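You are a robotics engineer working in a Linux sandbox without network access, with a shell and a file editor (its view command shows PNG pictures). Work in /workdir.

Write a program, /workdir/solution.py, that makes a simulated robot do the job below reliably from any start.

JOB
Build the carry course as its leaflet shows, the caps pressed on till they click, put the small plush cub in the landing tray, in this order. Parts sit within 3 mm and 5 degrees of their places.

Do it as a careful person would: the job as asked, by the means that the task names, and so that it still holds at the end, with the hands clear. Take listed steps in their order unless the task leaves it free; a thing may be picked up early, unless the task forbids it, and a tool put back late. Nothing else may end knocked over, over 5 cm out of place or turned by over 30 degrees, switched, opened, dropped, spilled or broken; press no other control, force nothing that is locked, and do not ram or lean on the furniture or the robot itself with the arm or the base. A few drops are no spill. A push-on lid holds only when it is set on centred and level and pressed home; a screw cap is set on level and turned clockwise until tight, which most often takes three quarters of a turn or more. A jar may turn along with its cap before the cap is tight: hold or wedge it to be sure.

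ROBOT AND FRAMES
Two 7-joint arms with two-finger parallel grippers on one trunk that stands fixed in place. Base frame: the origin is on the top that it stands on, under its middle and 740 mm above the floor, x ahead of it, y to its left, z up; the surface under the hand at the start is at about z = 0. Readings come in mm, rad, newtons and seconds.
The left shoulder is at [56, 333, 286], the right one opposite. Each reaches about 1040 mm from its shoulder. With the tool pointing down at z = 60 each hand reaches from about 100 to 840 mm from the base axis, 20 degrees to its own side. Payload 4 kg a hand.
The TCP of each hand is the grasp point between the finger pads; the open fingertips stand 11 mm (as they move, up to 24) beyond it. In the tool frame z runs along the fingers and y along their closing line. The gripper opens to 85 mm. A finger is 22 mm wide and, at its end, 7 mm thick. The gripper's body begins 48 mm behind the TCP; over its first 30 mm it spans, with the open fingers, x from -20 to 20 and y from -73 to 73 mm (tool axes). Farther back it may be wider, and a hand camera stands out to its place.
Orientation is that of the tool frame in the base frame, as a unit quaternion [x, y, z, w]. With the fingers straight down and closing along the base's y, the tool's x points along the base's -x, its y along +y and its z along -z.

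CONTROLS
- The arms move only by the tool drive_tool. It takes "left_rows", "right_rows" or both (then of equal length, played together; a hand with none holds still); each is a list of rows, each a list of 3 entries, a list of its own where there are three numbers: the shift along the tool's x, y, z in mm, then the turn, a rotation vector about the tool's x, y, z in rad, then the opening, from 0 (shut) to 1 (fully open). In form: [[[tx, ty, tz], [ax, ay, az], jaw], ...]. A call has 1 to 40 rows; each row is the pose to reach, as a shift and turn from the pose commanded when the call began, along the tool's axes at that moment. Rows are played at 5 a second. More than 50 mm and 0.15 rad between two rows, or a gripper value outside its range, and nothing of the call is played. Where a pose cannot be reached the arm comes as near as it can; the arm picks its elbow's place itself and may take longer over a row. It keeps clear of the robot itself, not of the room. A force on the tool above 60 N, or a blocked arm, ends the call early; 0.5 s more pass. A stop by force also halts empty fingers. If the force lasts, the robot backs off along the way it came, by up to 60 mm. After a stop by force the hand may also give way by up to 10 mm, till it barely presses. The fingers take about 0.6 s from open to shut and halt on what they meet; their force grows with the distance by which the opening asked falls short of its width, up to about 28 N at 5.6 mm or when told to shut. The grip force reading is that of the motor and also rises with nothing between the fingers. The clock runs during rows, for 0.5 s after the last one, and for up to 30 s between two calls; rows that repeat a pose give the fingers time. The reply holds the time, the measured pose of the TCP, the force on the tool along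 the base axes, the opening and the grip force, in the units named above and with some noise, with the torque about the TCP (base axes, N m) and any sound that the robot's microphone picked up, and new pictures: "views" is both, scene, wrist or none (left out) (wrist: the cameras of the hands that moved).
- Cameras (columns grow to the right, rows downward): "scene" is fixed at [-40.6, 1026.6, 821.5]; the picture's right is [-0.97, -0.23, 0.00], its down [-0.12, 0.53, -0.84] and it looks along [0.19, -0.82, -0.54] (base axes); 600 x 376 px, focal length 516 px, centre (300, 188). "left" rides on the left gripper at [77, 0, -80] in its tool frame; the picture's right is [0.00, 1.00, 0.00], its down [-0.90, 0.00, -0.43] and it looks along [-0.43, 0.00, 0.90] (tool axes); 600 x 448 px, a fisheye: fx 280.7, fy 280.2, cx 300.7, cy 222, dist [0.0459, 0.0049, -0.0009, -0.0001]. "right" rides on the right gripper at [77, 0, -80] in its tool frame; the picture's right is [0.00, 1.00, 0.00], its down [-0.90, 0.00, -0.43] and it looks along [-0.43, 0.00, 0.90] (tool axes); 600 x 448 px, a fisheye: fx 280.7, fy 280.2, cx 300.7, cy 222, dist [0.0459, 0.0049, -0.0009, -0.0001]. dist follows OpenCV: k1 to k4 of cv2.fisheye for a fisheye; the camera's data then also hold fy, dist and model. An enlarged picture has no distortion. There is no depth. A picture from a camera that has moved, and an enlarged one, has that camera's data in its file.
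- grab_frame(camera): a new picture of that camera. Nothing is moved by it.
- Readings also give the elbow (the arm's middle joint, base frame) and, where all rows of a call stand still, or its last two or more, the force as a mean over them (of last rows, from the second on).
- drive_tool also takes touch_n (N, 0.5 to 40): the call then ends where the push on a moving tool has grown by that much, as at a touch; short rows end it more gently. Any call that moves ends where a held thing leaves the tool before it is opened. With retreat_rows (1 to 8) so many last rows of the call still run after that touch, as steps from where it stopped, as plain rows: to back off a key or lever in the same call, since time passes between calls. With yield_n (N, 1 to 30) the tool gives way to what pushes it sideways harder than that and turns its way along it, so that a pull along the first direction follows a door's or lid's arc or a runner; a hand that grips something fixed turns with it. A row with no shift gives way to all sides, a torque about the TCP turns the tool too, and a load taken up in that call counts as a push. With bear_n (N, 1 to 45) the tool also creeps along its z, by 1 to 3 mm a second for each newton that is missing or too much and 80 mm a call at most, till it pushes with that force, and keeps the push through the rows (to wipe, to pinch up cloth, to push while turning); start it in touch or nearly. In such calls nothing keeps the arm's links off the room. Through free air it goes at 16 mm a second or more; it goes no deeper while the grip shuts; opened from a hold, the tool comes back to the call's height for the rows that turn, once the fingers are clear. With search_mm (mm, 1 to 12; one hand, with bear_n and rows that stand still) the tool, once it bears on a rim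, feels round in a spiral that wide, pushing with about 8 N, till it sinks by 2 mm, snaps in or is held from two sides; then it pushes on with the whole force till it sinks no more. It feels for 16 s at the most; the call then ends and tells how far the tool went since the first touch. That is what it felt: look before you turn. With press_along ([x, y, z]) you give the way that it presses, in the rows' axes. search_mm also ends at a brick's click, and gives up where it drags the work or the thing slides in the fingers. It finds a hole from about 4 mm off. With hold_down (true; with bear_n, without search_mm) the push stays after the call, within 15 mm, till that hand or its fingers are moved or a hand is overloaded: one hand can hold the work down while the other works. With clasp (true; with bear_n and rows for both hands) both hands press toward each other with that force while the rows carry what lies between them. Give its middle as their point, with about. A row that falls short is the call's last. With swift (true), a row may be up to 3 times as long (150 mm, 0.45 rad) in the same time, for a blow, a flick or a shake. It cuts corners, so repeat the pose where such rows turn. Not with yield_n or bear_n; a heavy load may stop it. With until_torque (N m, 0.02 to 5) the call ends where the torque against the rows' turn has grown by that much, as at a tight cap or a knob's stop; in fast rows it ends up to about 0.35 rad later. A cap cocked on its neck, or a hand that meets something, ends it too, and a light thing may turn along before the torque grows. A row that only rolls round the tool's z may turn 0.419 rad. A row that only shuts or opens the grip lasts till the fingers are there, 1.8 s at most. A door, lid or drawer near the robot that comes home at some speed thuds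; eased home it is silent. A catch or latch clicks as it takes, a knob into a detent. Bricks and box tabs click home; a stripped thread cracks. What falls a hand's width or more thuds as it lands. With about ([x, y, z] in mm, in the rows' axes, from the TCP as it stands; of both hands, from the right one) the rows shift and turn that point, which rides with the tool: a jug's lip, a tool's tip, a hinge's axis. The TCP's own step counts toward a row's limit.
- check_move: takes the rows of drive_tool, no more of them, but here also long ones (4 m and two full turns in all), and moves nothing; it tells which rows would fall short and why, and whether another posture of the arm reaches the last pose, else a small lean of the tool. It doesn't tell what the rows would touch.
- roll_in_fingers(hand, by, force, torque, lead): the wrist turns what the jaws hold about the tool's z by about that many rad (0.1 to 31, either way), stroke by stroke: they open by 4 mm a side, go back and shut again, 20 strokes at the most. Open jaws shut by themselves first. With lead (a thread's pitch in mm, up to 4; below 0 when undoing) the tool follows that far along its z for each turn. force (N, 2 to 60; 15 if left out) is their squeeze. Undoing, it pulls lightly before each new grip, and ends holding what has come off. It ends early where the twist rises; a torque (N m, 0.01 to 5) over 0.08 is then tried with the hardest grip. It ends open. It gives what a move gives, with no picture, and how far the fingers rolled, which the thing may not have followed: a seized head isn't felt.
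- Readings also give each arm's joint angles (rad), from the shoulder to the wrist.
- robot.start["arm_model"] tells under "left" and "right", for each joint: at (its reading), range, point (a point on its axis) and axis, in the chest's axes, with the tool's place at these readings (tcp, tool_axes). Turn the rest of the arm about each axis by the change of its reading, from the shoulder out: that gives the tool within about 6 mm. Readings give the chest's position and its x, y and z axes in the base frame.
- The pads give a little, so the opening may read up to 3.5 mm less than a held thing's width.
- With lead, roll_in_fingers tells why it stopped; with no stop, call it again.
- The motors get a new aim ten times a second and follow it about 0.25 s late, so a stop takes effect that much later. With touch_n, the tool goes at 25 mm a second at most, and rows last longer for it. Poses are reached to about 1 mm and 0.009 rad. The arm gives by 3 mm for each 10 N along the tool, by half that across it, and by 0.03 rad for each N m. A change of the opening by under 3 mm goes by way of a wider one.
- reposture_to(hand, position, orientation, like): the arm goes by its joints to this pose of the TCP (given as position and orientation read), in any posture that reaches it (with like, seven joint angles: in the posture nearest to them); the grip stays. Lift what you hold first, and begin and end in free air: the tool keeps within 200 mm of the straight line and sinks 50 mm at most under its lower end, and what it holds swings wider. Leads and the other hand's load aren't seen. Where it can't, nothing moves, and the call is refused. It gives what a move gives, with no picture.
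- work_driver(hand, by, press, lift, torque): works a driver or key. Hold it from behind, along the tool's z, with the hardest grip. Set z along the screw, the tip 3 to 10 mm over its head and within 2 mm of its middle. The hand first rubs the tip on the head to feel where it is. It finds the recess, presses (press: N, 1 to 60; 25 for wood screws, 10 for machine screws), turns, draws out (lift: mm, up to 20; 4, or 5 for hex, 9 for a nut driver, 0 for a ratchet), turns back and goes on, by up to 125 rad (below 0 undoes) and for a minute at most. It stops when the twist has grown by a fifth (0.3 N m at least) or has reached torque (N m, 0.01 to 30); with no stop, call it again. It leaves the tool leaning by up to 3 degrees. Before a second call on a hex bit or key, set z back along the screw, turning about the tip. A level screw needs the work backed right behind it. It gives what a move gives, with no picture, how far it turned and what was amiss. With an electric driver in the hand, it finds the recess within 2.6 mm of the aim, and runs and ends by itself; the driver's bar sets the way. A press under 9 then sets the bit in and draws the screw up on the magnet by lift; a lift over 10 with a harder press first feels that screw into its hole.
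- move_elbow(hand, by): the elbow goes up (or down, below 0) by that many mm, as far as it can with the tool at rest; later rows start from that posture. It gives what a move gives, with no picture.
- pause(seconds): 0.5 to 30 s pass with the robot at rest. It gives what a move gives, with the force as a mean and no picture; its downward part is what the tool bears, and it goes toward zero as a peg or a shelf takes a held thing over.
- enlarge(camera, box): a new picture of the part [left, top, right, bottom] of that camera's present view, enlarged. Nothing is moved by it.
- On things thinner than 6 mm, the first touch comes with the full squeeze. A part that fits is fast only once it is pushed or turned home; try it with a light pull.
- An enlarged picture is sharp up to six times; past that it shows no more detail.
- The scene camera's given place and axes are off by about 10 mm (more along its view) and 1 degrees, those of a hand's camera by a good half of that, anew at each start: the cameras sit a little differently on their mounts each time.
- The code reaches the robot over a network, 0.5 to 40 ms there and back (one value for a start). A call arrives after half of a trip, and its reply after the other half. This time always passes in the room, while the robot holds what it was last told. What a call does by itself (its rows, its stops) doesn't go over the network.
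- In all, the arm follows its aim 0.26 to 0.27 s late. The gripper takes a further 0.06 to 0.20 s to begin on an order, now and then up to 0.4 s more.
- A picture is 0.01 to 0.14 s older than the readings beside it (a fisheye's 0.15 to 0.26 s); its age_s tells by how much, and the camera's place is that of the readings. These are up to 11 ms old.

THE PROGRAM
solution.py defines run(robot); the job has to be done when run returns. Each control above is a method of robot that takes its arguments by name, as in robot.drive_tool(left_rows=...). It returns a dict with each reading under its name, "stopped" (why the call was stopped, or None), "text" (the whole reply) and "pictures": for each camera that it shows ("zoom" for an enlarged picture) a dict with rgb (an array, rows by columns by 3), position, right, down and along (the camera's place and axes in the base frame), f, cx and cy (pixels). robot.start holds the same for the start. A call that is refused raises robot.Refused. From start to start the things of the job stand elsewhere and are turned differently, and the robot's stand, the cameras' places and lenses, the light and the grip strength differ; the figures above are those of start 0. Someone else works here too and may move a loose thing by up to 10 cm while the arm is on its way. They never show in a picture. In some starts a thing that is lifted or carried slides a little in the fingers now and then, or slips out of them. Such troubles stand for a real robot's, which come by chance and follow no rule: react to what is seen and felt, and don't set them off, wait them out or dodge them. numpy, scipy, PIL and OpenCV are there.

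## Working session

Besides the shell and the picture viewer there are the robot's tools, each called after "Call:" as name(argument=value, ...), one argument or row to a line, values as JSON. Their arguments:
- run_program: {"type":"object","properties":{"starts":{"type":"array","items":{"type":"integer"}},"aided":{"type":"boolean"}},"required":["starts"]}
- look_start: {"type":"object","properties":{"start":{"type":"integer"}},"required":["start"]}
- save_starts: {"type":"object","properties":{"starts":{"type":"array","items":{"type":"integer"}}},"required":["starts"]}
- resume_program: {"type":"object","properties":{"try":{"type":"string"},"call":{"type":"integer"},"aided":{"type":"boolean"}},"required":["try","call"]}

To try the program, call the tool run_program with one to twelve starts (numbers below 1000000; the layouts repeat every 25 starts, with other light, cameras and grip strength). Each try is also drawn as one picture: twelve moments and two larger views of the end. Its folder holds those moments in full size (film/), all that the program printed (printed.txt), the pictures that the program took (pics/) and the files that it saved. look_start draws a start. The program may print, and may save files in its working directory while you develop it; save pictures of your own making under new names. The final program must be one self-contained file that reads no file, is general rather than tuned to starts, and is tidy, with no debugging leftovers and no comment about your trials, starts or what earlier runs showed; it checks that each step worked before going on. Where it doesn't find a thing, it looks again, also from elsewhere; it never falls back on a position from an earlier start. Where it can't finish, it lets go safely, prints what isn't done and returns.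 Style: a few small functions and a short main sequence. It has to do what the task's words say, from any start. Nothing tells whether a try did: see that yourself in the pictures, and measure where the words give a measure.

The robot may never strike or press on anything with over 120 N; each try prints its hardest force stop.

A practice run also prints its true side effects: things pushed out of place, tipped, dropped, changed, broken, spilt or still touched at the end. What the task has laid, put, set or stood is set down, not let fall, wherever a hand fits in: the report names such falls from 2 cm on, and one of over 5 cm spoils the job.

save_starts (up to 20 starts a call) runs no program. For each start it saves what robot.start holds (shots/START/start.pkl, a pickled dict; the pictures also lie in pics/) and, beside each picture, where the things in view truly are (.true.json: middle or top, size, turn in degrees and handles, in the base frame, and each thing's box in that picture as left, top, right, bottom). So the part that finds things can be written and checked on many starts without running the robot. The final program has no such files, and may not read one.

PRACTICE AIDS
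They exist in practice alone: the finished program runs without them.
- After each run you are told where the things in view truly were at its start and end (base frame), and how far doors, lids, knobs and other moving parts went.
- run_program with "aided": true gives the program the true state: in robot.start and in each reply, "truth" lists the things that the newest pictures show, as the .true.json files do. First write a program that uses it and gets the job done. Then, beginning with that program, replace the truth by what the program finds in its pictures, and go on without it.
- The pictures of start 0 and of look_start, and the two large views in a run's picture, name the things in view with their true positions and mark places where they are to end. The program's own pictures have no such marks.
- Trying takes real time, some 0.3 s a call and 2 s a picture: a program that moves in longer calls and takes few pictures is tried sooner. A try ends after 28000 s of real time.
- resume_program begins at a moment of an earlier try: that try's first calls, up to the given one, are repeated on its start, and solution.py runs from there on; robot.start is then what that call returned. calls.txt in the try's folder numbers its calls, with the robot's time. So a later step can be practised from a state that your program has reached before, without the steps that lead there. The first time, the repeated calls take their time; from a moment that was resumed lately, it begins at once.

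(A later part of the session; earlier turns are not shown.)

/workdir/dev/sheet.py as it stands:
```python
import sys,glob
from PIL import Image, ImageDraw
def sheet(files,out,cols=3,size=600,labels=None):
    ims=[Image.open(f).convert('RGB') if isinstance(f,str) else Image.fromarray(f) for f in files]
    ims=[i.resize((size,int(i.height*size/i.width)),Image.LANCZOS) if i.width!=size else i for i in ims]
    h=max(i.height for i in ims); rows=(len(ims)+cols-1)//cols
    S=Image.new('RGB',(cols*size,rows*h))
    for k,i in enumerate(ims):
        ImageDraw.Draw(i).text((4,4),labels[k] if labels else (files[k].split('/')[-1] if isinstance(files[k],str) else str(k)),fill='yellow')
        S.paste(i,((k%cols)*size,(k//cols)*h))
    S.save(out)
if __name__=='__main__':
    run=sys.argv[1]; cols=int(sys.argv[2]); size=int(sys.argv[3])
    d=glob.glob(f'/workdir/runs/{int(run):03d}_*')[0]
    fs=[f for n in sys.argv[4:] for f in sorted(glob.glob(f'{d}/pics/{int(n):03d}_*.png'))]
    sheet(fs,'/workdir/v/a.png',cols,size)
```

View /workdir/v/a.png

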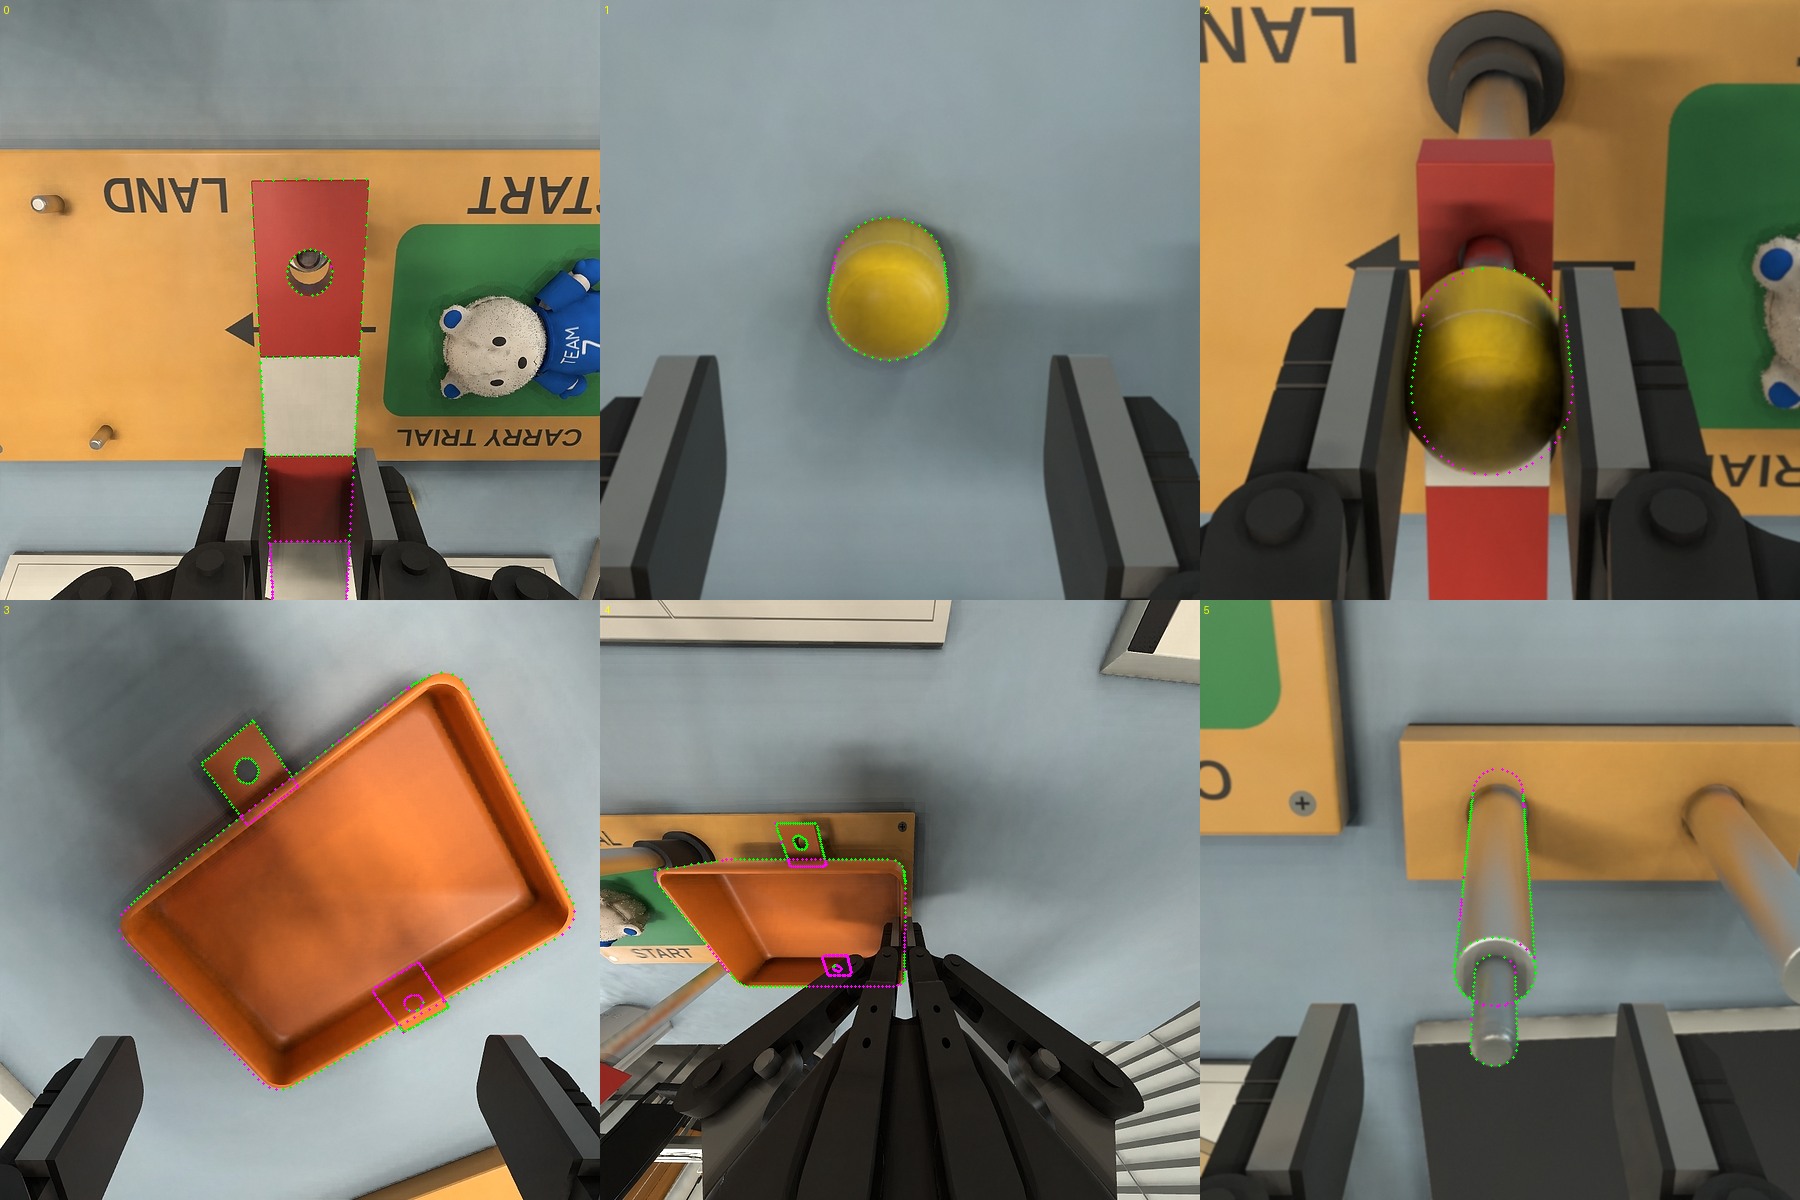

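```bash
cd /workdir && ls . dev runs && cat dev/p1_geometry.py dev/p2_things.py
```

```text
.:
dev
pics
runs
shots
solution.py
start0
v

dev:
ba.py
cal0.pkl
cal1.pkl
col.py
core.py
m1.py
m2.py
m3.py
m4.py
p1_geometry.py
p2_things.py
p3_vision.py
sheet.py
t1.py
t2.py
t3.py
x0.py
x1.py
x2.py
x3.py

runs:
002_start0
003_start0
004_start0
005_start0
006_start9
"""Build the carry course (posts, crossbar, caps, tray) and put the plush cub in the tray.

Both hand cameras are first calibrated on the board. Each part is then found in a picture,
gripped where the hand has most room, measured again in the fingers, lowered by touch and
checked in its seat. Lengths are in mm and angles in rad. Poses are 4 x 4 matrices; a part's
own frame lies in the middle of its underside, z up, x along its length.
"""
from dataclasses import dataclass
from itertools import product

import cv2
import numpy as np
from numpy.linalg import inv, norm
from scipy.spatial.transform import Rotation


class Trouble(Exception):
    """A step did not work out."""


# ---------------------------------------------------------------------------- geometry

def frame(place=(0, 0, 0), turn=(0, 0, 0)):
    pose = np.eye(4)
    pose[:3, :3] = Rotation.from_rotvec(turn).as_matrix()
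    pose[:3, 3] = place
    return pose


def level(x=0, y=0, z=0, yaw=0):
    return frame((x, y, z), (0, 0, yaw))


def downward(x, y, z, yaw, tilt=0):
    """A tool pose with the fingers down, tilted about their closing line."""
    return level(x, y, z, yaw) @ frame(turn=(0, np.pi - tilt, 0))


def raised(pose, height):
    return level(z=height) @ pose


def backed(pose, distance):
    return pose @ level(z=-distance)


def apply(pose, points):
    return np.asarray(points, float) @ pose[:3, :3].T + pose[:3, 3]


def offset(start, end):
    """The shift and the turn from one pose to another, in the first one's axes."""
    step = inv(start) @ end
    return step[:3, 3], Rotation.from_matrix(step[:3, :3]).as_rotvec()


def apart(one, other):
    return norm(one[:3, 3] - other[:3, 3])


def heading(pose):
    return np.arctan2(-pose[0, 1], pose[1, 1])


def wrapped(angle):
    return (angle + np.pi) % (2 * np.pi) - np.pi


def between(start, end, shift=40, turn=0.12):
    """Poses on the straight way to end, at most that far from each other."""
    way, swing = offset(start, end)
    count = int(max(norm(way) / shift, norm(swing) / turn)) + 1
    return [start @ frame(way * i / count, swing * i / count) for i in range(1, count + 1)]


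def rings(profile, x=0, y=0):
    """Points on a turned body, given as (radius, height) pairs."""
    around = np.linspace(0, 2 * np.pi, 48, endpoint=False)
    return np.array([(x + r * np.cos(a), y + r * np.sin(a), z) for r, z in profile for a in around])


def block(xs, ys, zs, rounding=0):
    """Points on a block; its upright edges may be rounded off by that much more."""
    if not rounding:
        return np.array(list(product(xs, ys, zs)), float)
    return np.vstack([rings([(rounding, z) for z in zs], x, y) for x, y in product(xs, ys)])


def solid(centre, half, radius=0, turn=(0, 0, 0)):
    """Something to keep clear of: a box that is swollen by radius."""
    return frame(centre, turn), np.array(half, float), radius


def room(balls, solids):
    """How far each ball (x, y, z, radius) stays from the nearest solid."""
    least = np.full(balls.shape[:-1], np.inf)
    for pose, half, radius in solids:
        beyond = abs(apply(inv(pose), balls[..., :3])) - half
        distance = norm(np.maximum(beyond, 0), axis=-1) + np.minimum(beyond.max(-1), 0)
        least = np.minimum(least, distance - radius)
    return least - balls[..., 3]


def moved(poses, balls):
    """The balls as they lie at each of the poses."""
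    poses = np.array(poses)
    centres = balls[:, :3] @ poses[:, :3, :3].transpose(0, 2, 1) + poses[:, None, :3, 3]
    return np.dstack([centres, np.broadcast_to(balls[:, 3], centres.shape[:2])])


# ---------------------------------------------------------------------------- the things

@dataclass(eq=False)
class Kind:
    """What is known of one kind of thing."""
    name: str
    solids: list            # its bulk
    shapes: list = ()       # convex point clouds with their colours, for fitting its edges
    patches: list = ()      # (colour, x, y, half length, half width, weight), seen from above
    patch_height: float = 0
    yaws: tuple = (0,)      # the turns in which the patches are tried
    holds: list = ()        # (x, y, yaw) of the fingers on it
    tip_heights: tuple = ()
    openings: tuple = ()
    width: float = 0        # between the shut fingers
    depth: float = 0        # how far it slides into its seat
    alike: tuple = (0, np.pi)   # turns that leave it looking the same


@dataclass(eq=False)
class Thing:
    kind: Kind
    pose: np.ndarray

    def solids(self):
        return [(self.pose @ pose, half, radius) for pose, half, radius in self.kind.solids]


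def turns(step, start=0, end=360):
    return tuple(np.radians(np.arange(start, end, step)))


BOARD = Kind(
    "board",
    solids=[solid((0, 0, 8), (90, 210, 8))]
    + [solid((x, 0, 14), (0, 0, 14), 14) for x in (-58, 58)]
    + [solid((x, -125, 16), (0, 0, 15), 4) for x in (-66, 66)],
    shapes=[(block((-90, 90), (-210, 210), (0, 15.7)), "wood"),
            (block((-42.2, 42.2), (63.2, 183), (16,), 14), "green"),
            (np.array([(-10.2, -28.5, 16), (10.2, -28.5, 16), (0, -45, 16)]), "dark")]
    + [(rings([(19.1, 16), (19.1, 17), (12.5, 40)], x), "dark") for x in (-58, 58)],
    patches=[("green", 0, 123, 54, 72, 0.6), ("wood", 0, -85, 88, 123, 0.6),
             ("wood", -73, 123, 15, 85, 0.1), ("wood", 73, 123, 15, 85, 0.1),
             ("wood", -100, 0, 8, 210, -0.2), ("wood", 100, 0, 8, 210, -0.2)],
    patch_height=16, yaws=turns(5))

HOLDER = Kind(
    "post holder",
    solids=[solid((0, 0, 10), (60, 21, 10))],
    shapes=[(block((-60.2, 60.2), (-21, 21), (0, 20)), "wood")],
    patches=[("wood", 0, 0, 58, 19, 1), ("wood", 0, -33, 58, 7, -0.5), ("wood", 0, 33, 58, 7, -0.5),
             ("wood", -70, 0, 6, 19, -0.2), ("wood", 70, 0, 6, 19, -0.2)],
    patch_height=16, yaws=turns(6, 0, 180))

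LEAFLET = Kind(
    "leaflet",
    solids=[solid((48, 0, 133), (0, 210, 141), 5, (0, 0.35, 0)),
            solid((145, 0, 133), (0, 210, 141), 5, (0, -0.35, 0))],
    patches=[("white", 9, 0, 8, 205, 1), ("table", -12, 0, 9, 205, 0.3), ("white", -12, 0, 9, 205, -1),
             ("white", 9, -228, 8, 12, -0.2), ("white", 9, 228, 8, 12, -0.2)],
    yaws=turns(2, -44, 46))

POST = Kind(
    "post",
    solids=[solid((0, 0, 65), (0, 0, 58), 8)],
    shapes=[(rings([(7.2, 0), (8, 0.8), (8, 104.6)]), None), (rings([(7.9, 104.8)]), None),
            (rings([(3.9, 106), (3.9, 129), (3, 130)]), None)],
    holds=[(0, 0, yaw) for yaw in turns(30)], tip_heights=(71,), openings=(38,),
    width=16, depth=24, alike=turns(30))

BAR = Kind(
    "crossbar",
    solids=[solid((0, 0, 6), (75, 11, 6))],
    shapes=[(block((-75, 75), (-11, 11), (0, 12)), "striped")]
    + [(block((15 * s, 45 * s), (-11, 11), (12,)), "white") for s in (-1, 1)]
    + [(rings([(4.3, 12)], x), None) for x in (-58, 58)],
    patches=[("red", x, 0, 13, 9, 0.25) for x in (-60, 0, 60)]
    + [("white", x, 0, 13, 9, 0.2) for x in (-30, 30)]
    + [("red", x, 0, 10, 9, -0.3) for x in (-30, 30)],
    patch_height=10, yaws=turns(5, 0, 180),
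    holds=[(x, 0, yaw) for x in (0, -15, 15, -30, 30) for yaw in (0, np.pi)],
    tip_heights=(2,), openings=(38, 27), width=22, depth=25)

CAP = Kind(
    "cap",
    solids=[solid((0, 0, 11), (0, 0, 3), 11)],
    shapes=[(rings([(10.5, 0)] + [(4.5 + 6 * np.cos(a), 16 + 6 * np.sin(a)) for a in turns(15, 0, 91)]),
             "yellow")],
    patches=[("yellow", 0, 0, 8, 8, 1.2), ("yellow", 0, 0, 24, 24, -1)], patch_height=13,
    holds=[(0, 0, yaw) for yaw in turns(15)], tip_heights=(4, 8), openings=(37, 27),
    width=21, depth=13, alike=turns(30))

TRAY = Kind(
    "tray",
    solids=[solid((0, 0, 2), (75, 54, 2)), solid((0, 0, 2), (13, 79, 2))]
    + [solid((x, 0, 17), (1.5, 54, 17)) for x in (-73.5, 73.5)]
    + [solid((0, y, 17), (75, 1.5, 17)) for y in (-52.5, 52.5)],
    shapes=[(block((-65, 65), (-44, 44), (0, 33.6), 10), "orange")]
    + [(block((-12.8, 12.8), (50 * s, 78.5 * s), (0, 4)), "orange") for s in (-1, 1)]
    + [(rings([(4.5, 4)], 0, y), None) for y in (-66, 66)],
    patches=[("orange", 0, 0, 72, 51, 1.6), ("orange", 0, 0, 92, 70, -1)],
    patch_height=22, yaws=turns(5, 0, 180),
    holds=[(x, y, yaw) for x in (-73.5, 73.5) for y in (0, -20, 20) for yaw in (-np.pi / 2, np.pi / 2)],
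    tip_heights=(9,), openings=(26,), width=3, depth=18)

CUB = Kind(
    "cub",
    solids=[solid((-5, 0, 22), (25, 5, 0), 27), solid((17, 0, 15), (5, 30, 0), 14)],
    patches=[("white", -27, 0, 18, 18, 0.5), ("blue", 15, 0, 11, 30, 0.7), ("white", 42, 0, 8, 17, 0.2),
             ("blue", -25, 0, 18, 30, -0.3)],
    patch_height=28, yaws=turns(6),
    holds=[(-8, 0, yaw) for yaw in (0, np.pi)], tip_heights=(5,), openings=(85,), width=8, depth=30)

# Places in the board's frame and in the holder's.
POST_SEATS = [level(x, 0, 16) for x in (58, -58)]
BAR_SEAT = level(0, 0, 121)
CAP_SEATS = [level(x, 0, 133) for x in (58, -58)]
TRAY_SEAT = level(0, -125, 16, np.pi / 2)
CUB_SEAT = raised(TRAY_SEAT, 4)
HOLDER_HOLES = [level(x, 0, 4) for x in (-32, 32)]

# The robot's own columns, and its camera mast with foot and bracket.
ROBOT_SOLIDS = [solid((60, y, z), (0, 0, half), radius) for y in (-330, 330)
                for z, half, radius in ((80, 120, 48), (270, 20, 68))] + [
    solid((0, 0, 20), (0, 0, 20), 48), solid((-10, 0, 100), (75, 25, 18)),
    solid((-50, 0, 500), (0, 0, 420), 25, (0, -0.2, 0))]


def hand_balls(opening):
    """The hand and the wrist as balls in the tool frame, the bulky ones with a margin."""
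    balls = [(0, 0, -95, 46), (0, 0, -130, 50), (0, 0, -170, 55), (0, 0, -215, 55), (0, 0, -260, 55),
             (0, 0, -310, 68), (85, 0, -93, 32), (55, 0, -105, 24), (-45, 0, -110, 36),
             (60, -25, -160, 34), (60, 25, -160, 34)]
    for side in (-1, 1):
        pad = side * opening / 2
        for x, (z, thick) in product((-11, -5.5, 0, 5.5, 11),
                                     ((24, 7), (18, 7), (12, 7), (6, 10), (0, 13), (-7, 17), (-14, 22))):
            balls += [(x, pad, z, 0), (x, pad + side * thick, z, 0)]
        balls += [(0, pad + side * 14, -30, 20), (0, side * (40 + 0.15 * opening), -60, 25)]
    return np.array(balls, float)


def part_balls(kind):
    """A part as balls in its own frame."""
    balls = []
    for pose, half, radius in kind.solids:
        spread = [np.linspace(-h, h, int(h / 8) + 1 + (h > 0)) for h in half]
        balls += [(*point, radius) for point in apply(pose, block(*spread))]
    return np.array(balls)
```

```bash
cd /workdir && cat dev/p3_vision.py && cat dev/t1.py
```

```text
# ---------------------------------------------------------------------------- seeing

CELL = 3
PLAN = np.dstack(np.meshgrid(np.arange(-201, 700, CELL), np.arange(-651, 652, CELL), indexing="ij"))
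TABLE_COLOUR = np.array([135, 150, 160], np.float32)
HUES = {    # middle and half range of the hue in degrees, least and most saturation
    "red": (2, 12, 0.35, 2), "orange": (22, 6.5, 0.45, 2), "wood": (34, 5.5, 0.35, 2),
    "yellow": (51, 11, 0.5, 2), "green": (125, 30, 0.3, 2), "blue": (217, 15, 0.55, 2),
    "table": (205, 35, 0.07, 0.35)}
FLAT = (30, 30, 0, 0, 0, 0.3)       # how far a first guess may be off, for a thing that lies flat
LENS = (6, 6, 6, 0.012, 0.012, 0.012, 0.003)


def likeness(rgb, colour):
    """How much each colour looks like the named one, from 0 to 1."""
    def above(value, limit, soft):
        return np.clip(0.5 + (value - limit) / soft, 0, 1)

    if colour == "striped":
        return np.maximum(likeness(rgb, "red"), likeness(rgb, "white"))
    hue, saturation, value = cv2.split(cv2.cvtColor(np.nan_to_num(rgb), cv2.COLOR_RGB2HSV))
    if colour == "dark":
        return above(95, value, 40) * above(0.5, saturation, 0.2) * np.isfinite(rgb[..., 0])
    if colour == "white":
        warmth = (rgb[..., 0] - rgb[..., 2]) / (value + 1)
        return above(0.28, saturation, 0.1) * above(np.nan_to_num(warmth), -0.04, 0.06) * above(value, 110, 30)
    middle, spread, least, most = HUES[colour]
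    return (above(spread, abs((hue - middle + 180) % 360 - 180), 4) * above(value, 35, 20)
            * above(saturation, least, least / 2) * above(most, saturation, 0.1))


class Camera:
    """What is learnt of a hand camera: its colour cast, and how it truly sits and magnifies."""

    def __init__(self):
        self.gain = np.ones(3, np.float32)
        self.error = np.zeros(7)


class View:
    """One picture of a hand camera."""

    def __init__(self, picture, camera, given=None):
        self.data, self.camera, self.given = picture, camera, given
        if given is None:
            axes = np.array([picture[axis] for axis in ("right", "down", "along")]).T
            self.given = frame(picture["position"], Rotation.from_matrix(axes).as_rotvec())
        self.rgb = cv2.GaussianBlur(picture["rgb"].astype(np.float32), (0, 0), 0.8)

    def eye(self):
        return self.given @ frame(self.camera.error[:3], self.camera.error[3:6])

    def project(self, points):
        data, seen = self.data, apply(inv(self.eye()), points)
        if "dist" in data:
            aside = np.hypot(seen[..., 0], seen[..., 1]) + 1e-9
            angle = np.arctan2(aside, seen[..., 2])
            scale = angle * np.polyval([*data["dist"][::-1], 1], np.minimum(angle, 1.3) ** 2) / aside
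        else:
            scale = 1 / np.maximum(seen[..., 2], 1e-3)
        focal = np.array([data["f"], data.get("fy", data["f"])]) * (1 + self.camera.error[6])
        return seen[..., :2] * scale[..., None] * focal + (data["cx"], data["cy"])

    def colours(self, pixels):
        """The colours at a table of pixel places; nan outside the picture."""
        found = cv2.remap(self.rgb, pixels.astype(np.float32), None, cv2.INTER_LINEAR,
                          borderValue=(np.nan,) * 3)
        if "dist" in self.data:
            found[norm(pixels - (self.data["cx"], self.data["cy"]), axis=-1) > 310] = np.nan
        return found * self.camera.gain

    def plan(self, height):
        """The picture as a map of the level plane at that height."""
        return self.colours(self.project(np.dstack([PLAN, np.full(PLAN.shape[:2], height)])))

    def balance(self):
        """Take the camera's colour cast from the table top."""
        rgb = self.plan(0)[(abs(PLAN - (250, 0)) < (200, 430)).all(-1)]
        grey = rgb[(rgb.max(1) > 50) & (rgb.min(1) > 0.6 * rgb.max(1))]
        self.camera.gain = self.camera.gain * TABLE_COLOUR / np.median(grey, axis=0)


def stencil(patches, yaw):
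    """Weights that add up a turned pattern of patches, one table for each colour."""
    size = int(max(np.hypot(abs(x) + a, abs(y) + b) for _, x, y, a, b, _ in patches) / CELL) + 1
    cells = np.dstack(np.mgrid[-size:size + 1, -size:size + 1]) * CELL @ level(yaw=yaw)[:2, :2]
    tables = {}
    for colour, x, y, length, width, weight in patches:
        cover = np.clip(((length, width) - abs(cells - (x, y))) / CELL + 0.5, 0, 1).prod(-1)
        tables[colour] = tables.get(colour, 0) + weight * cover / cover.sum()
    return tables


def matches(view, kind, floor=0, near=None, least=0.5):
    """Poses at which the kind's colour pattern shows in the view, the best first."""
    plan = view.plan(floor + kind.patch_height)
    maps = {colour: likeness(plan, colour) for colour in {patch[0] for patch in kind.patches}}
    scores = np.array([sum(cv2.filter2D(maps[colour], -1, table, borderType=cv2.BORDER_CONSTANT)
                           for colour, table in stencil(kind.patches, yaw).items()) for yaw in kind.yaws])
    best = scores.max(0)
    if near is not None:
        best[norm(PLAN - near[:2, 3], axis=-1) > 30] = 0
    for _ in range(6):
        cell = np.unravel_index(best.argmax(), best.shape)
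        if best[cell] < least:
            return
        yield level(*PLAN[cell], floor, kind.yaws[scores[:, cell[0], cell[1]].argmax()])
        best[norm(PLAN - PLAN[cell], axis=-1) < 20] = 0


def outline(cloud, eye):
    """Points on a convex cloud's outline as seen from eye, and the outline's direction at each."""
    towards = Rotation.align_vectors([(0, 0, 1)], [cloud.mean(0) - eye])[0]
    rays = towards.apply(cloud - eye)
    flat = 1000 * rays[:, :2] / np.maximum(rays[:, 2:], 1)
    corners = cloud[cv2.convexHull(flat.astype(np.float32), returnPoints=False).ravel()]
    sides = np.roll(corners, -1, axis=0) - corners
    lengths = norm(sides, axis=1)
    ends = np.cumsum(lengths)
    along = np.linspace(0, ends[-1], int(np.clip(ends[-1] / 1.5, 24, 160)) + 2)[1:-1]
    side = np.searchsorted(ends, along)
    ways = sides[side] / lengths[side, None]
    return corners[side] + ways * (along - ends[side] + lengths[side])[:, None], ways


def edges(view, cloud, colour, pose, reach):
    """Look up to reach mm across a shape's outline for its edge.

    Gives rows of: the point on the shape (3), the edge's pixel (2), the outward direction (2)
    and whether an edge was found. Points outside the picture are left out.
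    """
    eye = apply(inv(pose), view.eye()[:3, 3])
    points, ways = outline(cloud, eye)
    pixels = view.project(apply(pose, points))
    along = view.project(apply(pose, points + 0.1 * ways)) - pixels
    outward = along[:, ::-1] * (1, -1) / (norm(along, axis=1, keepdims=True) + 1e-9)
    span = int(np.clip(reach * view.data["f"] / norm(cloud.mean(0) - eye), 2, 60))
    steps = np.arange(-span - 3, span + 4)
    rgb = view.colours(pixels[:, None] + steps[:, None] * outward[:, None])
    change = np.nan_to_num(norm(rgb[:, 2:] - rgb[:, :-2], axis=2))
    before, middle, after = change[:, 1:-3], change[:, 2:-2], change[:, 3:-1]
    strength = middle * (middle >= before) * (middle >= after)
    if colour:
        inside = likeness(rgb, colour)
        strength *= inside[:, :-6] - inside[:, 6:] > 0.4
    rows = np.arange(len(points))
    best = (np.sqrt(strength) / (1 + (steps[3:-3] / span) ** 2)).argmax(1)
    a, b, c = before[rows, best], middle[rows, best], after[rows, best]
    across = best - span + np.clip((c - a) / (2 * (2 * b - a - c) + 1e-6), -0.5, 0.5)
    found = np.c_[points, pixels + across[:, None] * outward, outward, strength[rows, best] > 5]
    return found[np.isfinite(rgb[:, span + 3, 0])]


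def fit(views, shapes, guess, slack, pivot=None, reaches=(8, 4, 2, 1, 1)):
    """Move a guessed pose till the shapes lie on the edges in the views.

    slack tells how far the guess may be off along and about the pivot's axes; seven more values
    let the camera's error be learnt too. Gives the pose and the share of outline that was found.
    """
    camera, pivot = views[0].camera, guess if pivot is None else pivot
    scales, first_error = np.r_[slack, np.zeros(13 - len(slack))], camera.error
    basis = np.diag(scales)[scales > 0]

    def state(x):
        change = x @ basis
        camera.error = first_error + change[6:]
        return pivot @ frame(change[:3], change[3:6]) @ inv(pivot) @ guess

    def misfit(x):
        pose = state(x)
        return np.concatenate([((view.project(apply(pose, e[:, :3])) - e[:, 3:5]) * e[:, 5:7]).sum(1)
                               for view, e in zip(views, seen)])

    x = np.zeros(len(basis))
    for reach in reaches:
        seen = [np.vstack([edges(view, *shape, state(x), reach) for shape in shapes]) for view in views]
        found = np.concatenate([e[:, 7] for e in seen])
        zoom = np.concatenate([np.full(len(e), view.data["f"] / apart(view.eye(), guess))
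                               for view, e in zip(views, seen)])
        spread = np.maximum(0.35 * reach * zoom, 0.6)
        for _ in range(3):
            miss = misfit(x)
            slopes = np.array([misfit(x + 1e-3 * unit) - miss for unit in np.eye(len(x))]) / 1e-3
            weights = found / (spread ** 2 + miss ** 2) / 4
            x -= np.linalg.solve(slopes * weights @ slopes.T + np.eye(len(x)), slopes * weights @ miss + x)
    share = (found * (abs(misfit(x)) < np.maximum(0.5 * zoom, 1))).sum() / max(len(found), 30)
    return state(x), share


import sys,pickle,time,json
exec(''.join(open(f'dev/{n}.py').read() for n in ('p1_geometry','p2_things','p3_vision')))
np.set_printoptions(suppress=True,linewidth=200,precision=2)
from sheet import sheet
def show(T): return f'({T[0,3]:.1f},{T[1,3]:.1f},{T[2,3]:.1f} y{np.degrees(heading(T)):.1f} t{np.degrees(np.arccos(min(1,T[2,2]))):.1f})'
def draw(view,shapes,pose,reach=1):
    im=view.data['rgb'].copy()
    for s in shapes:
        e=edges(view,*s,pose,reach); uv=view.project(apply(pose,e[:,:3]))
        for u,r in zip(uv,e):
            ok=r[7] and norm(u-r[3:5])<max(1,0.5*view.data['f']/apart(view.eye(),pose))
            cv2.circle(im,tuple(np.round(u).astype(int)),1,(0,255,0) if ok else (255,0,255),-1)
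    return im
```

```bash
cd /workdir && cat dev/x1.py dev/x2.py dev/col.py dev/sheet.py; cat dev/t2.py
```

```text
import pickle
LOG=[]
def down(p, yaw, tilt=0):
    T=frame(p); T[:3,:3]=(Rotation.from_euler('z',yaw,degrees=True)*Rotation.from_euler('y',180-tilt,degrees=True)).as_matrix(); return T
def step(A,B):
    D=inv(A)@B; return D[:3,3],Rotation.from_matrix(D[:3,:3]).as_rotvec()
class Arm:
    def __init__(s,robot,h): s.r=robot; s.h=h; s.jaw=1; s.take(robot.start); s.aim=s.pose
    def take(s,r):
        s.last=r; s.pose=frame(r[s.h+'_position'],Rotation.from_quat(r[s.h+'_orientation']).as_rotvec()); s.gap=r[s.h+'_finger_gap']
    def move(s,T,jaw=None,speed=40,hold=0,say=False,**kw):
        if jaw is not None: s.jaw=jaw
        t,w=step(s.aim,T); n=int(max(norm(t)/speed,norm(w)/0.12))+1
        rows=[[(t*min(i,n)/n).tolist(),(w*min(i,n)/n).tolist(),s.jaw] for i in range(1,n+1+hold)]
        s.take(s.r.drive_tool(**{s.h+'_rows':rows},**kw))
        s.aim=T
        if s.last['stopped'] or 'bear_n' in kw or norm(s.pose[:3,3]-T[:3,3])>6: s.aim=s.pose; say=True
        if say: s.say()
    def say(s,tag=''):
        r=s.last; h=s.h
        print(tag,h,r['time'],r[h+'_position'],'F',r[h+'_force'],'T',r[h+'_ft_torque'],'gap',s.gap,r[h+'_grasp_force'],r['stopped'],{k:v for k,v in r.items() if not k.startswith(('left_','right_','chest','time','text','stopped','pictures')) and 'joints allow' not in k})
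    def exact(s,T,n=4):
        s.move(T,hold=2); out=[]
        for k in range(n):
            t,w=step(s.pose,T); out.append((round(norm(t),1),round(norm(w),3)))
            if norm(t)<0.3 and norm(w)<0.004: break
            s.move(s.aim@frame(t*0.8,w*0.8),hold=2)
        t,w=step(s.pose,T); print('   exact',*[f'{a}/{b}' for a,b in out],t.round(1),w.round(3))
    def pic(s,tag,box=None):
        r=s.r.enlarge(camera=s.h,box=box) if box else s.r.grab_frame(camera=s.h)
        LOG.append(dict(tag=tag,hand=s.h,pic=r['pictures']['zoom' if box else s.h],pose=s.pose))
        pickle.dump(LOG,open('log.pkl','wb'))
def up(T,z): return frame((0,0,z))@T
def run(robot):
    L,R=Arm(robot,'left'),Arm(robot,'right')
    R.move(down([330,-400,300],0))
    for (y,x) in ((258,378),(322,262)):
        G=down([400,y,100],0)
        L.move(up(G,120),jaw=0.5); L.exact(up(G,55)); L.pic('post over',[200,130,400,330]); L.exact(G); L.pic('post at',[200,130,400,330])
        L.move(L.aim,jaw=0,say=True)
        L.move(up(L.aim,40),speed=15,say=True)
        L.move(up(G,140)); 
        P=down([x,0,112],0)
        L.move(up(P,130)); L.exact(up(P,32)); L.pic('post held',[200,110,400,310])
        L.move(up(L.aim,-35),touch_n=5,say=True)
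        if L.pose[2,3]>125:
            L.move(L.aim,hold=3,bear_n=10,search_mm=4)
        L.move(L.aim,jaw=0.5,say=True)
        L.move(up(P,120))
    L.move(down([340,0,200],0),hold=3); L.pic('posts',[150,20,450,320])
    L.move(down([350,450,300],0))
    G=down([83,141,25],-31)
    R.move(down([250,0,300],-31),jaw=0.6)
    print(robot.check_move(right_rows=[[*[v.tolist() for v in step(R.aim,T)],0.6] for T in (up(G,200),G)])['text'])
    R.move(up(G,200)); R.exact(up(G,60)); R.pic('bar over',[150,30,450,330]); R.exact(G)
    R.move(R.aim,jaw=0,say=True); R.move(up(G,50),speed=15,say=True); R.move(up(G,200))
    P=down([320,0,120+25],0)
    R.move(up(P,80)); R.exact(up(P,34)); R.pic('bar held',[150,30,450,330]); R.pic('bar held')
    R.move(up(R.aim,-37),touch_n=5,say=True)
    if R.pose[2,3]>150: R.move(R.aim,hold=3,bear_n=10,search_mm=4)
    R.pic('bar on',[150,30,450,330])
    R.move(R.aim,jaw=0.5,say=True); R.move(up(P,100),hold=2); R.pic('bar on',[150,30,450,330])
    R.move(down([330,-400,300],0))
    for c,x in (([297,323],262),([449,68],378)):
        G=down([*c,29],0,0) if c[0]>400 else down([*c,29],0,-8)
        L.move(up(G,200),jaw=0.5); L.exact(up(G,50)); L.pic('cap over',[220,170,380,330]); L.exact(G)
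        L.move(L.aim,jaw=0,say=True); L.move(up(G,50),speed=15,say=True); L.move(up(G,200))
        P=up(G,132); P[:2,3]=x,0
        L.move(up(P,70)); L.exact(up(P,22)); L.pic('cap held',[220,190,380,350])
        L.move(up(L.aim,-25),touch_n=5,say=True)
        L.move(L.aim,hold=3,bear_n=25,search_mm=3)
        L.pic('cap on',[220,190,380,350])
        L.move(L.aim,jaw=0.5,say=True); L.move(up(P,70))
    L.move(down([350,450,300],0))
    a=np.radians(5)
    G=down([283+73.5*np.cos(a),-396+73.5*np.sin(a),36],-85)
    R.move(up(G,150),jaw=0.4); R.exact(G); R.move(R.aim,jaw=0,say=True); R.move(up(G,50),speed=15,say=True,hold=2); R.pic('tray held')
    P=down([320,-125-73.5,52],-180)
    R.move(up(G,100)); R.move(down([330,-300,130],-150)); R.move(up(P,60)); R.exact(up(P,26)); R.pic('tray held'); R.pic('tray held',[50,0,550,448])
    R.move(up(R.aim,-29),touch_n=5,say=True)
    if R.pose[2,3]>56: R.move(R.aim,hold=3,bear_n=10,search_mm=4)
    R.move(R.aim,jaw=0.3,say=True); R.move(up(P,200),hold=2); R.pic('tray on')
    R.move(down([330,-400,300],-90))
    G=down([322,118,45],-90)
    L.move(up(G,220),jaw=1); L.move(up(G,80),hold=2); L.pic('cub'); L.move(G,speed=20,say=True); L.move(G,jaw=0,say=True); L.move(up(G,60),speed=15,say=True); L.pic('cub')
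    P=down([320,-130,50],-90)
    L.move(up(G,220)); L.move(up(P,220)); L.move(up(P,50)); L.move(up(P,-5),touch_n=3,say=True); L.move(L.aim,jaw=0.8,say=True); L.move(up(P,200),hold=2); L.pic('end')
import sys,pickle,json; sys.path.insert(0,'dev')
from core import *
np.set_printoptions(suppress=True,linewidth=200,precision=2)
def truth(s):
    T={}
    for c in ['scene','left','right']:
        for t in json.load(open(f'shots/{s}/pics/000_{c}.true.json'))['things']:
            if 'centre' in t: T[(t['name'],tuple(t['centre']))]=t
    return list(T.values())
if __name__=='__main__':
  S={}
  for s in range(20):
    d=pickle.load(open(f'shots/{s}/start.pkl','rb')); T=truth(s)
    bx=[t for t in T if 'cub' in t['name']][0]['centre'][0]
    for h in ('left','right'):
        v=View(d['pictures'][h],np.zeros(7))
        X,Y=np.meshgrid(np.arange(150,450,5),np.arange(-450,400,5))
        c=v.colours(v.project(np.stack([X,Y,0*X],-1))).reshape(-1,3); c=c[np.isfinite(c[:,0])]
        c=c[(c.max(1)>50)&(c.min(1)>0.6*c.max(1))]; tab=np.median(c,0)
        g=np.array([135,150,160])/tab
        S.setdefault('gain',[]).append(g/g.mean()); S.setdefault('tab',[]).append(tab)
        pts={'wood':[(bx+30,-70,16),(bx-25,10,16),(bx+75,30,16),(bx+80,290,24)],'green':[(bx+45,65,16),(bx-42,70,16)],'blue':[(bx-18,135,50)],'head':[(bx-5,100,58)],'table':[(bx-120,0,0),(bx,-260,0),(bx+110,-100,0),(bx+140,200,0)]}
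        for t in T:
            x,y,z=t['centre']; a=np.radians(t.get('yaw',0)); u=np.array([-np.sin(a),np.cos(a),0])
            if 'cap' in t['name']: pts.setdefault('cap',[]).append((x,y,14))
            if 'tray' in t['name']: pts['tray']=[(x,y,20)]
            if 'bar' in t['name']: pts['red']=[(x,y,12)]; pts['white']=[np.array([x,y,12])+30*u]
            if 'leaflet' in t['name']: pts['leaf']=[np.array([x,y,20])-89*u+k*np.array([np.cos(a),np.sin(a),0]) for k in (-100,100)]
        for k,P in pts.items():
            uv=v.project(np.array(P,float)); ok=(uv[:,1]<270)&(uv[:,1]>5)&(norm(uv-[300,222],axis=1)<290)
            if not ok.any(): continue
            c=v.colours(uv[ok][None])*g.astype(np.float32)
            S.setdefault(k,[]).extend(cv2.cvtColor(c,cv2.COLOR_RGB2HSV)[0]*[1,100,1])
  for k,a in S.items():
    a=np.array(a)
    if k=='red': a[:,0]=(a[:,0]+180)%360-180
    print(k,len(a),*[np.percentile(a[:,i],[0,8,50,92,100]).round(2 if k=='gain' else 0) for i in range(3)])
import sys,glob
from PIL import Image, ImageDraw
def sheet(files,out,cols=3,size=600,labels=None):
    ims=[Image.open(f).convert('RGB') if isinstance(f,str) else Image.fromarray(f) for f in files]
    ims=[i.resize((size,int(i.height*size/i.width)),Image.LANCZOS) if i.width!=size else i for i in ims]
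    h=max(i.height for i in ims); rows=(len(ims)+cols-1)//cols
    S=Image.new('RGB',(cols*size,rows*h))
    for k,i in enumerate(ims):
        ImageDraw.Draw(i).text((4,4),labels[k] if labels else (files[k].split('/')[-1] if isinstance(files[k],str) else str(k)),fill='yellow')
        S.paste(i,((k%cols)*size,(k//cols)*h))
    S.save(out)
if __name__=='__main__':
    run=sys.argv[1]; cols=int(sys.argv[2]); size=int(sys.argv[3])
    d=glob.glob(f'/workdir/runs/{int(run):03d}_*')[0]
    fs=[f for n in sys.argv[4:] for f in sorted(glob.glob(f'{d}/pics/{int(n):03d}_*.png'))]
    sheet(fs,'/workdir/v/a.png',cols,size)
exec(open('dev/t1.py').read())
L4=pickle.load(open('runs/004_start0/log.pkl','rb')); L5=pickle.load(open('runs/005_start0/log.pkl','rb'))
C={}
for h in ('left','right'):
    c=C[h]=Camera(); E=[e for e in L4 if e['hand']==h]
    v=View(E[1]['pic'],c); v.balance()
    for k in (BOARD,HOLDER,LEAFLET,CAP,BAR,TRAY,CUB):
        t=time.time(); out=[]
        for p in matches(v,k,16 if k is CUB else 0):
            out.append(show(p)+(lambda r:f'->{show(r[0])}{r[1]:.2f}')(fit([v],k.shapes,p,FLAT)) if k.shapes else show(p))
            if k in (BOARD,LEAFLET,CUB): break
        print(h,k.name,out,round(time.time()-t,1))
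    for idx in ([2,4,6],[0,2,4,6,8,10,12],[3,5,7],[1,3,5,7,9,11,13]):
        c.error=np.zeros(7); t=time.time()
        p,s=fit([View(E[i]['pic'],c) for i in idx],BOARD.shapes,level(322,2),FLAT+LENS)
        print(show(p),round(s,2),c.error*[1,1,1,1e3,1e3,1e3,1e3],round(time.time()-t,1))
    c.error=np.zeros(7); fit([View(E[i]['pic'],c) for i in [0,2,4,6,8,10,12]],BOARD.shapes,level(322,2),FLAT+LENS)
pickle.dump({h:(c.gain,c.error) for h,c in C.items()},open('dev/cal1.pkl','wb'))
ims=[]
H=(6,0.3,6,0.01,0.12,0.01)
for i,k,g,sl in [(0,POST,level(401,257,4),FLAT),(1,POST,level(401,257,4),FLAT),(2,POST,level(378,0,48),H),(6,POST,level(263,1,16),FLAT),(7,BAR,level(85,140,0,np.radians(-30)),FLAT),(8,BAR,level(320,0,155),H),(11,BAR,level(320,0,121),FLAT),(12,CAP,level(299,321),FLAT),(13,CAP,level(262,0,155),H),(14,CAP,level(262,0,133),H),(19,TRAY,level(320,-125,42,np.pi/2),H),(20,TRAY,level(320,-125,42,np.pi/2),H)]:
    e=L5[i]; v=View(e['pic'],C[e['hand']])
    p,s=fit([v],k.shapes,g,sl,e['pose'] if sl is H else None,reaches=(8,4,2,1,1) if k is not POST else (3,2,1,1))
    print(i,e['tag'],show(p),round(s,2),e['pose'][:3,3]); ims.append(draw(v,k.shapes,p))
sheet(ims,'v/a.png',4,480)
```

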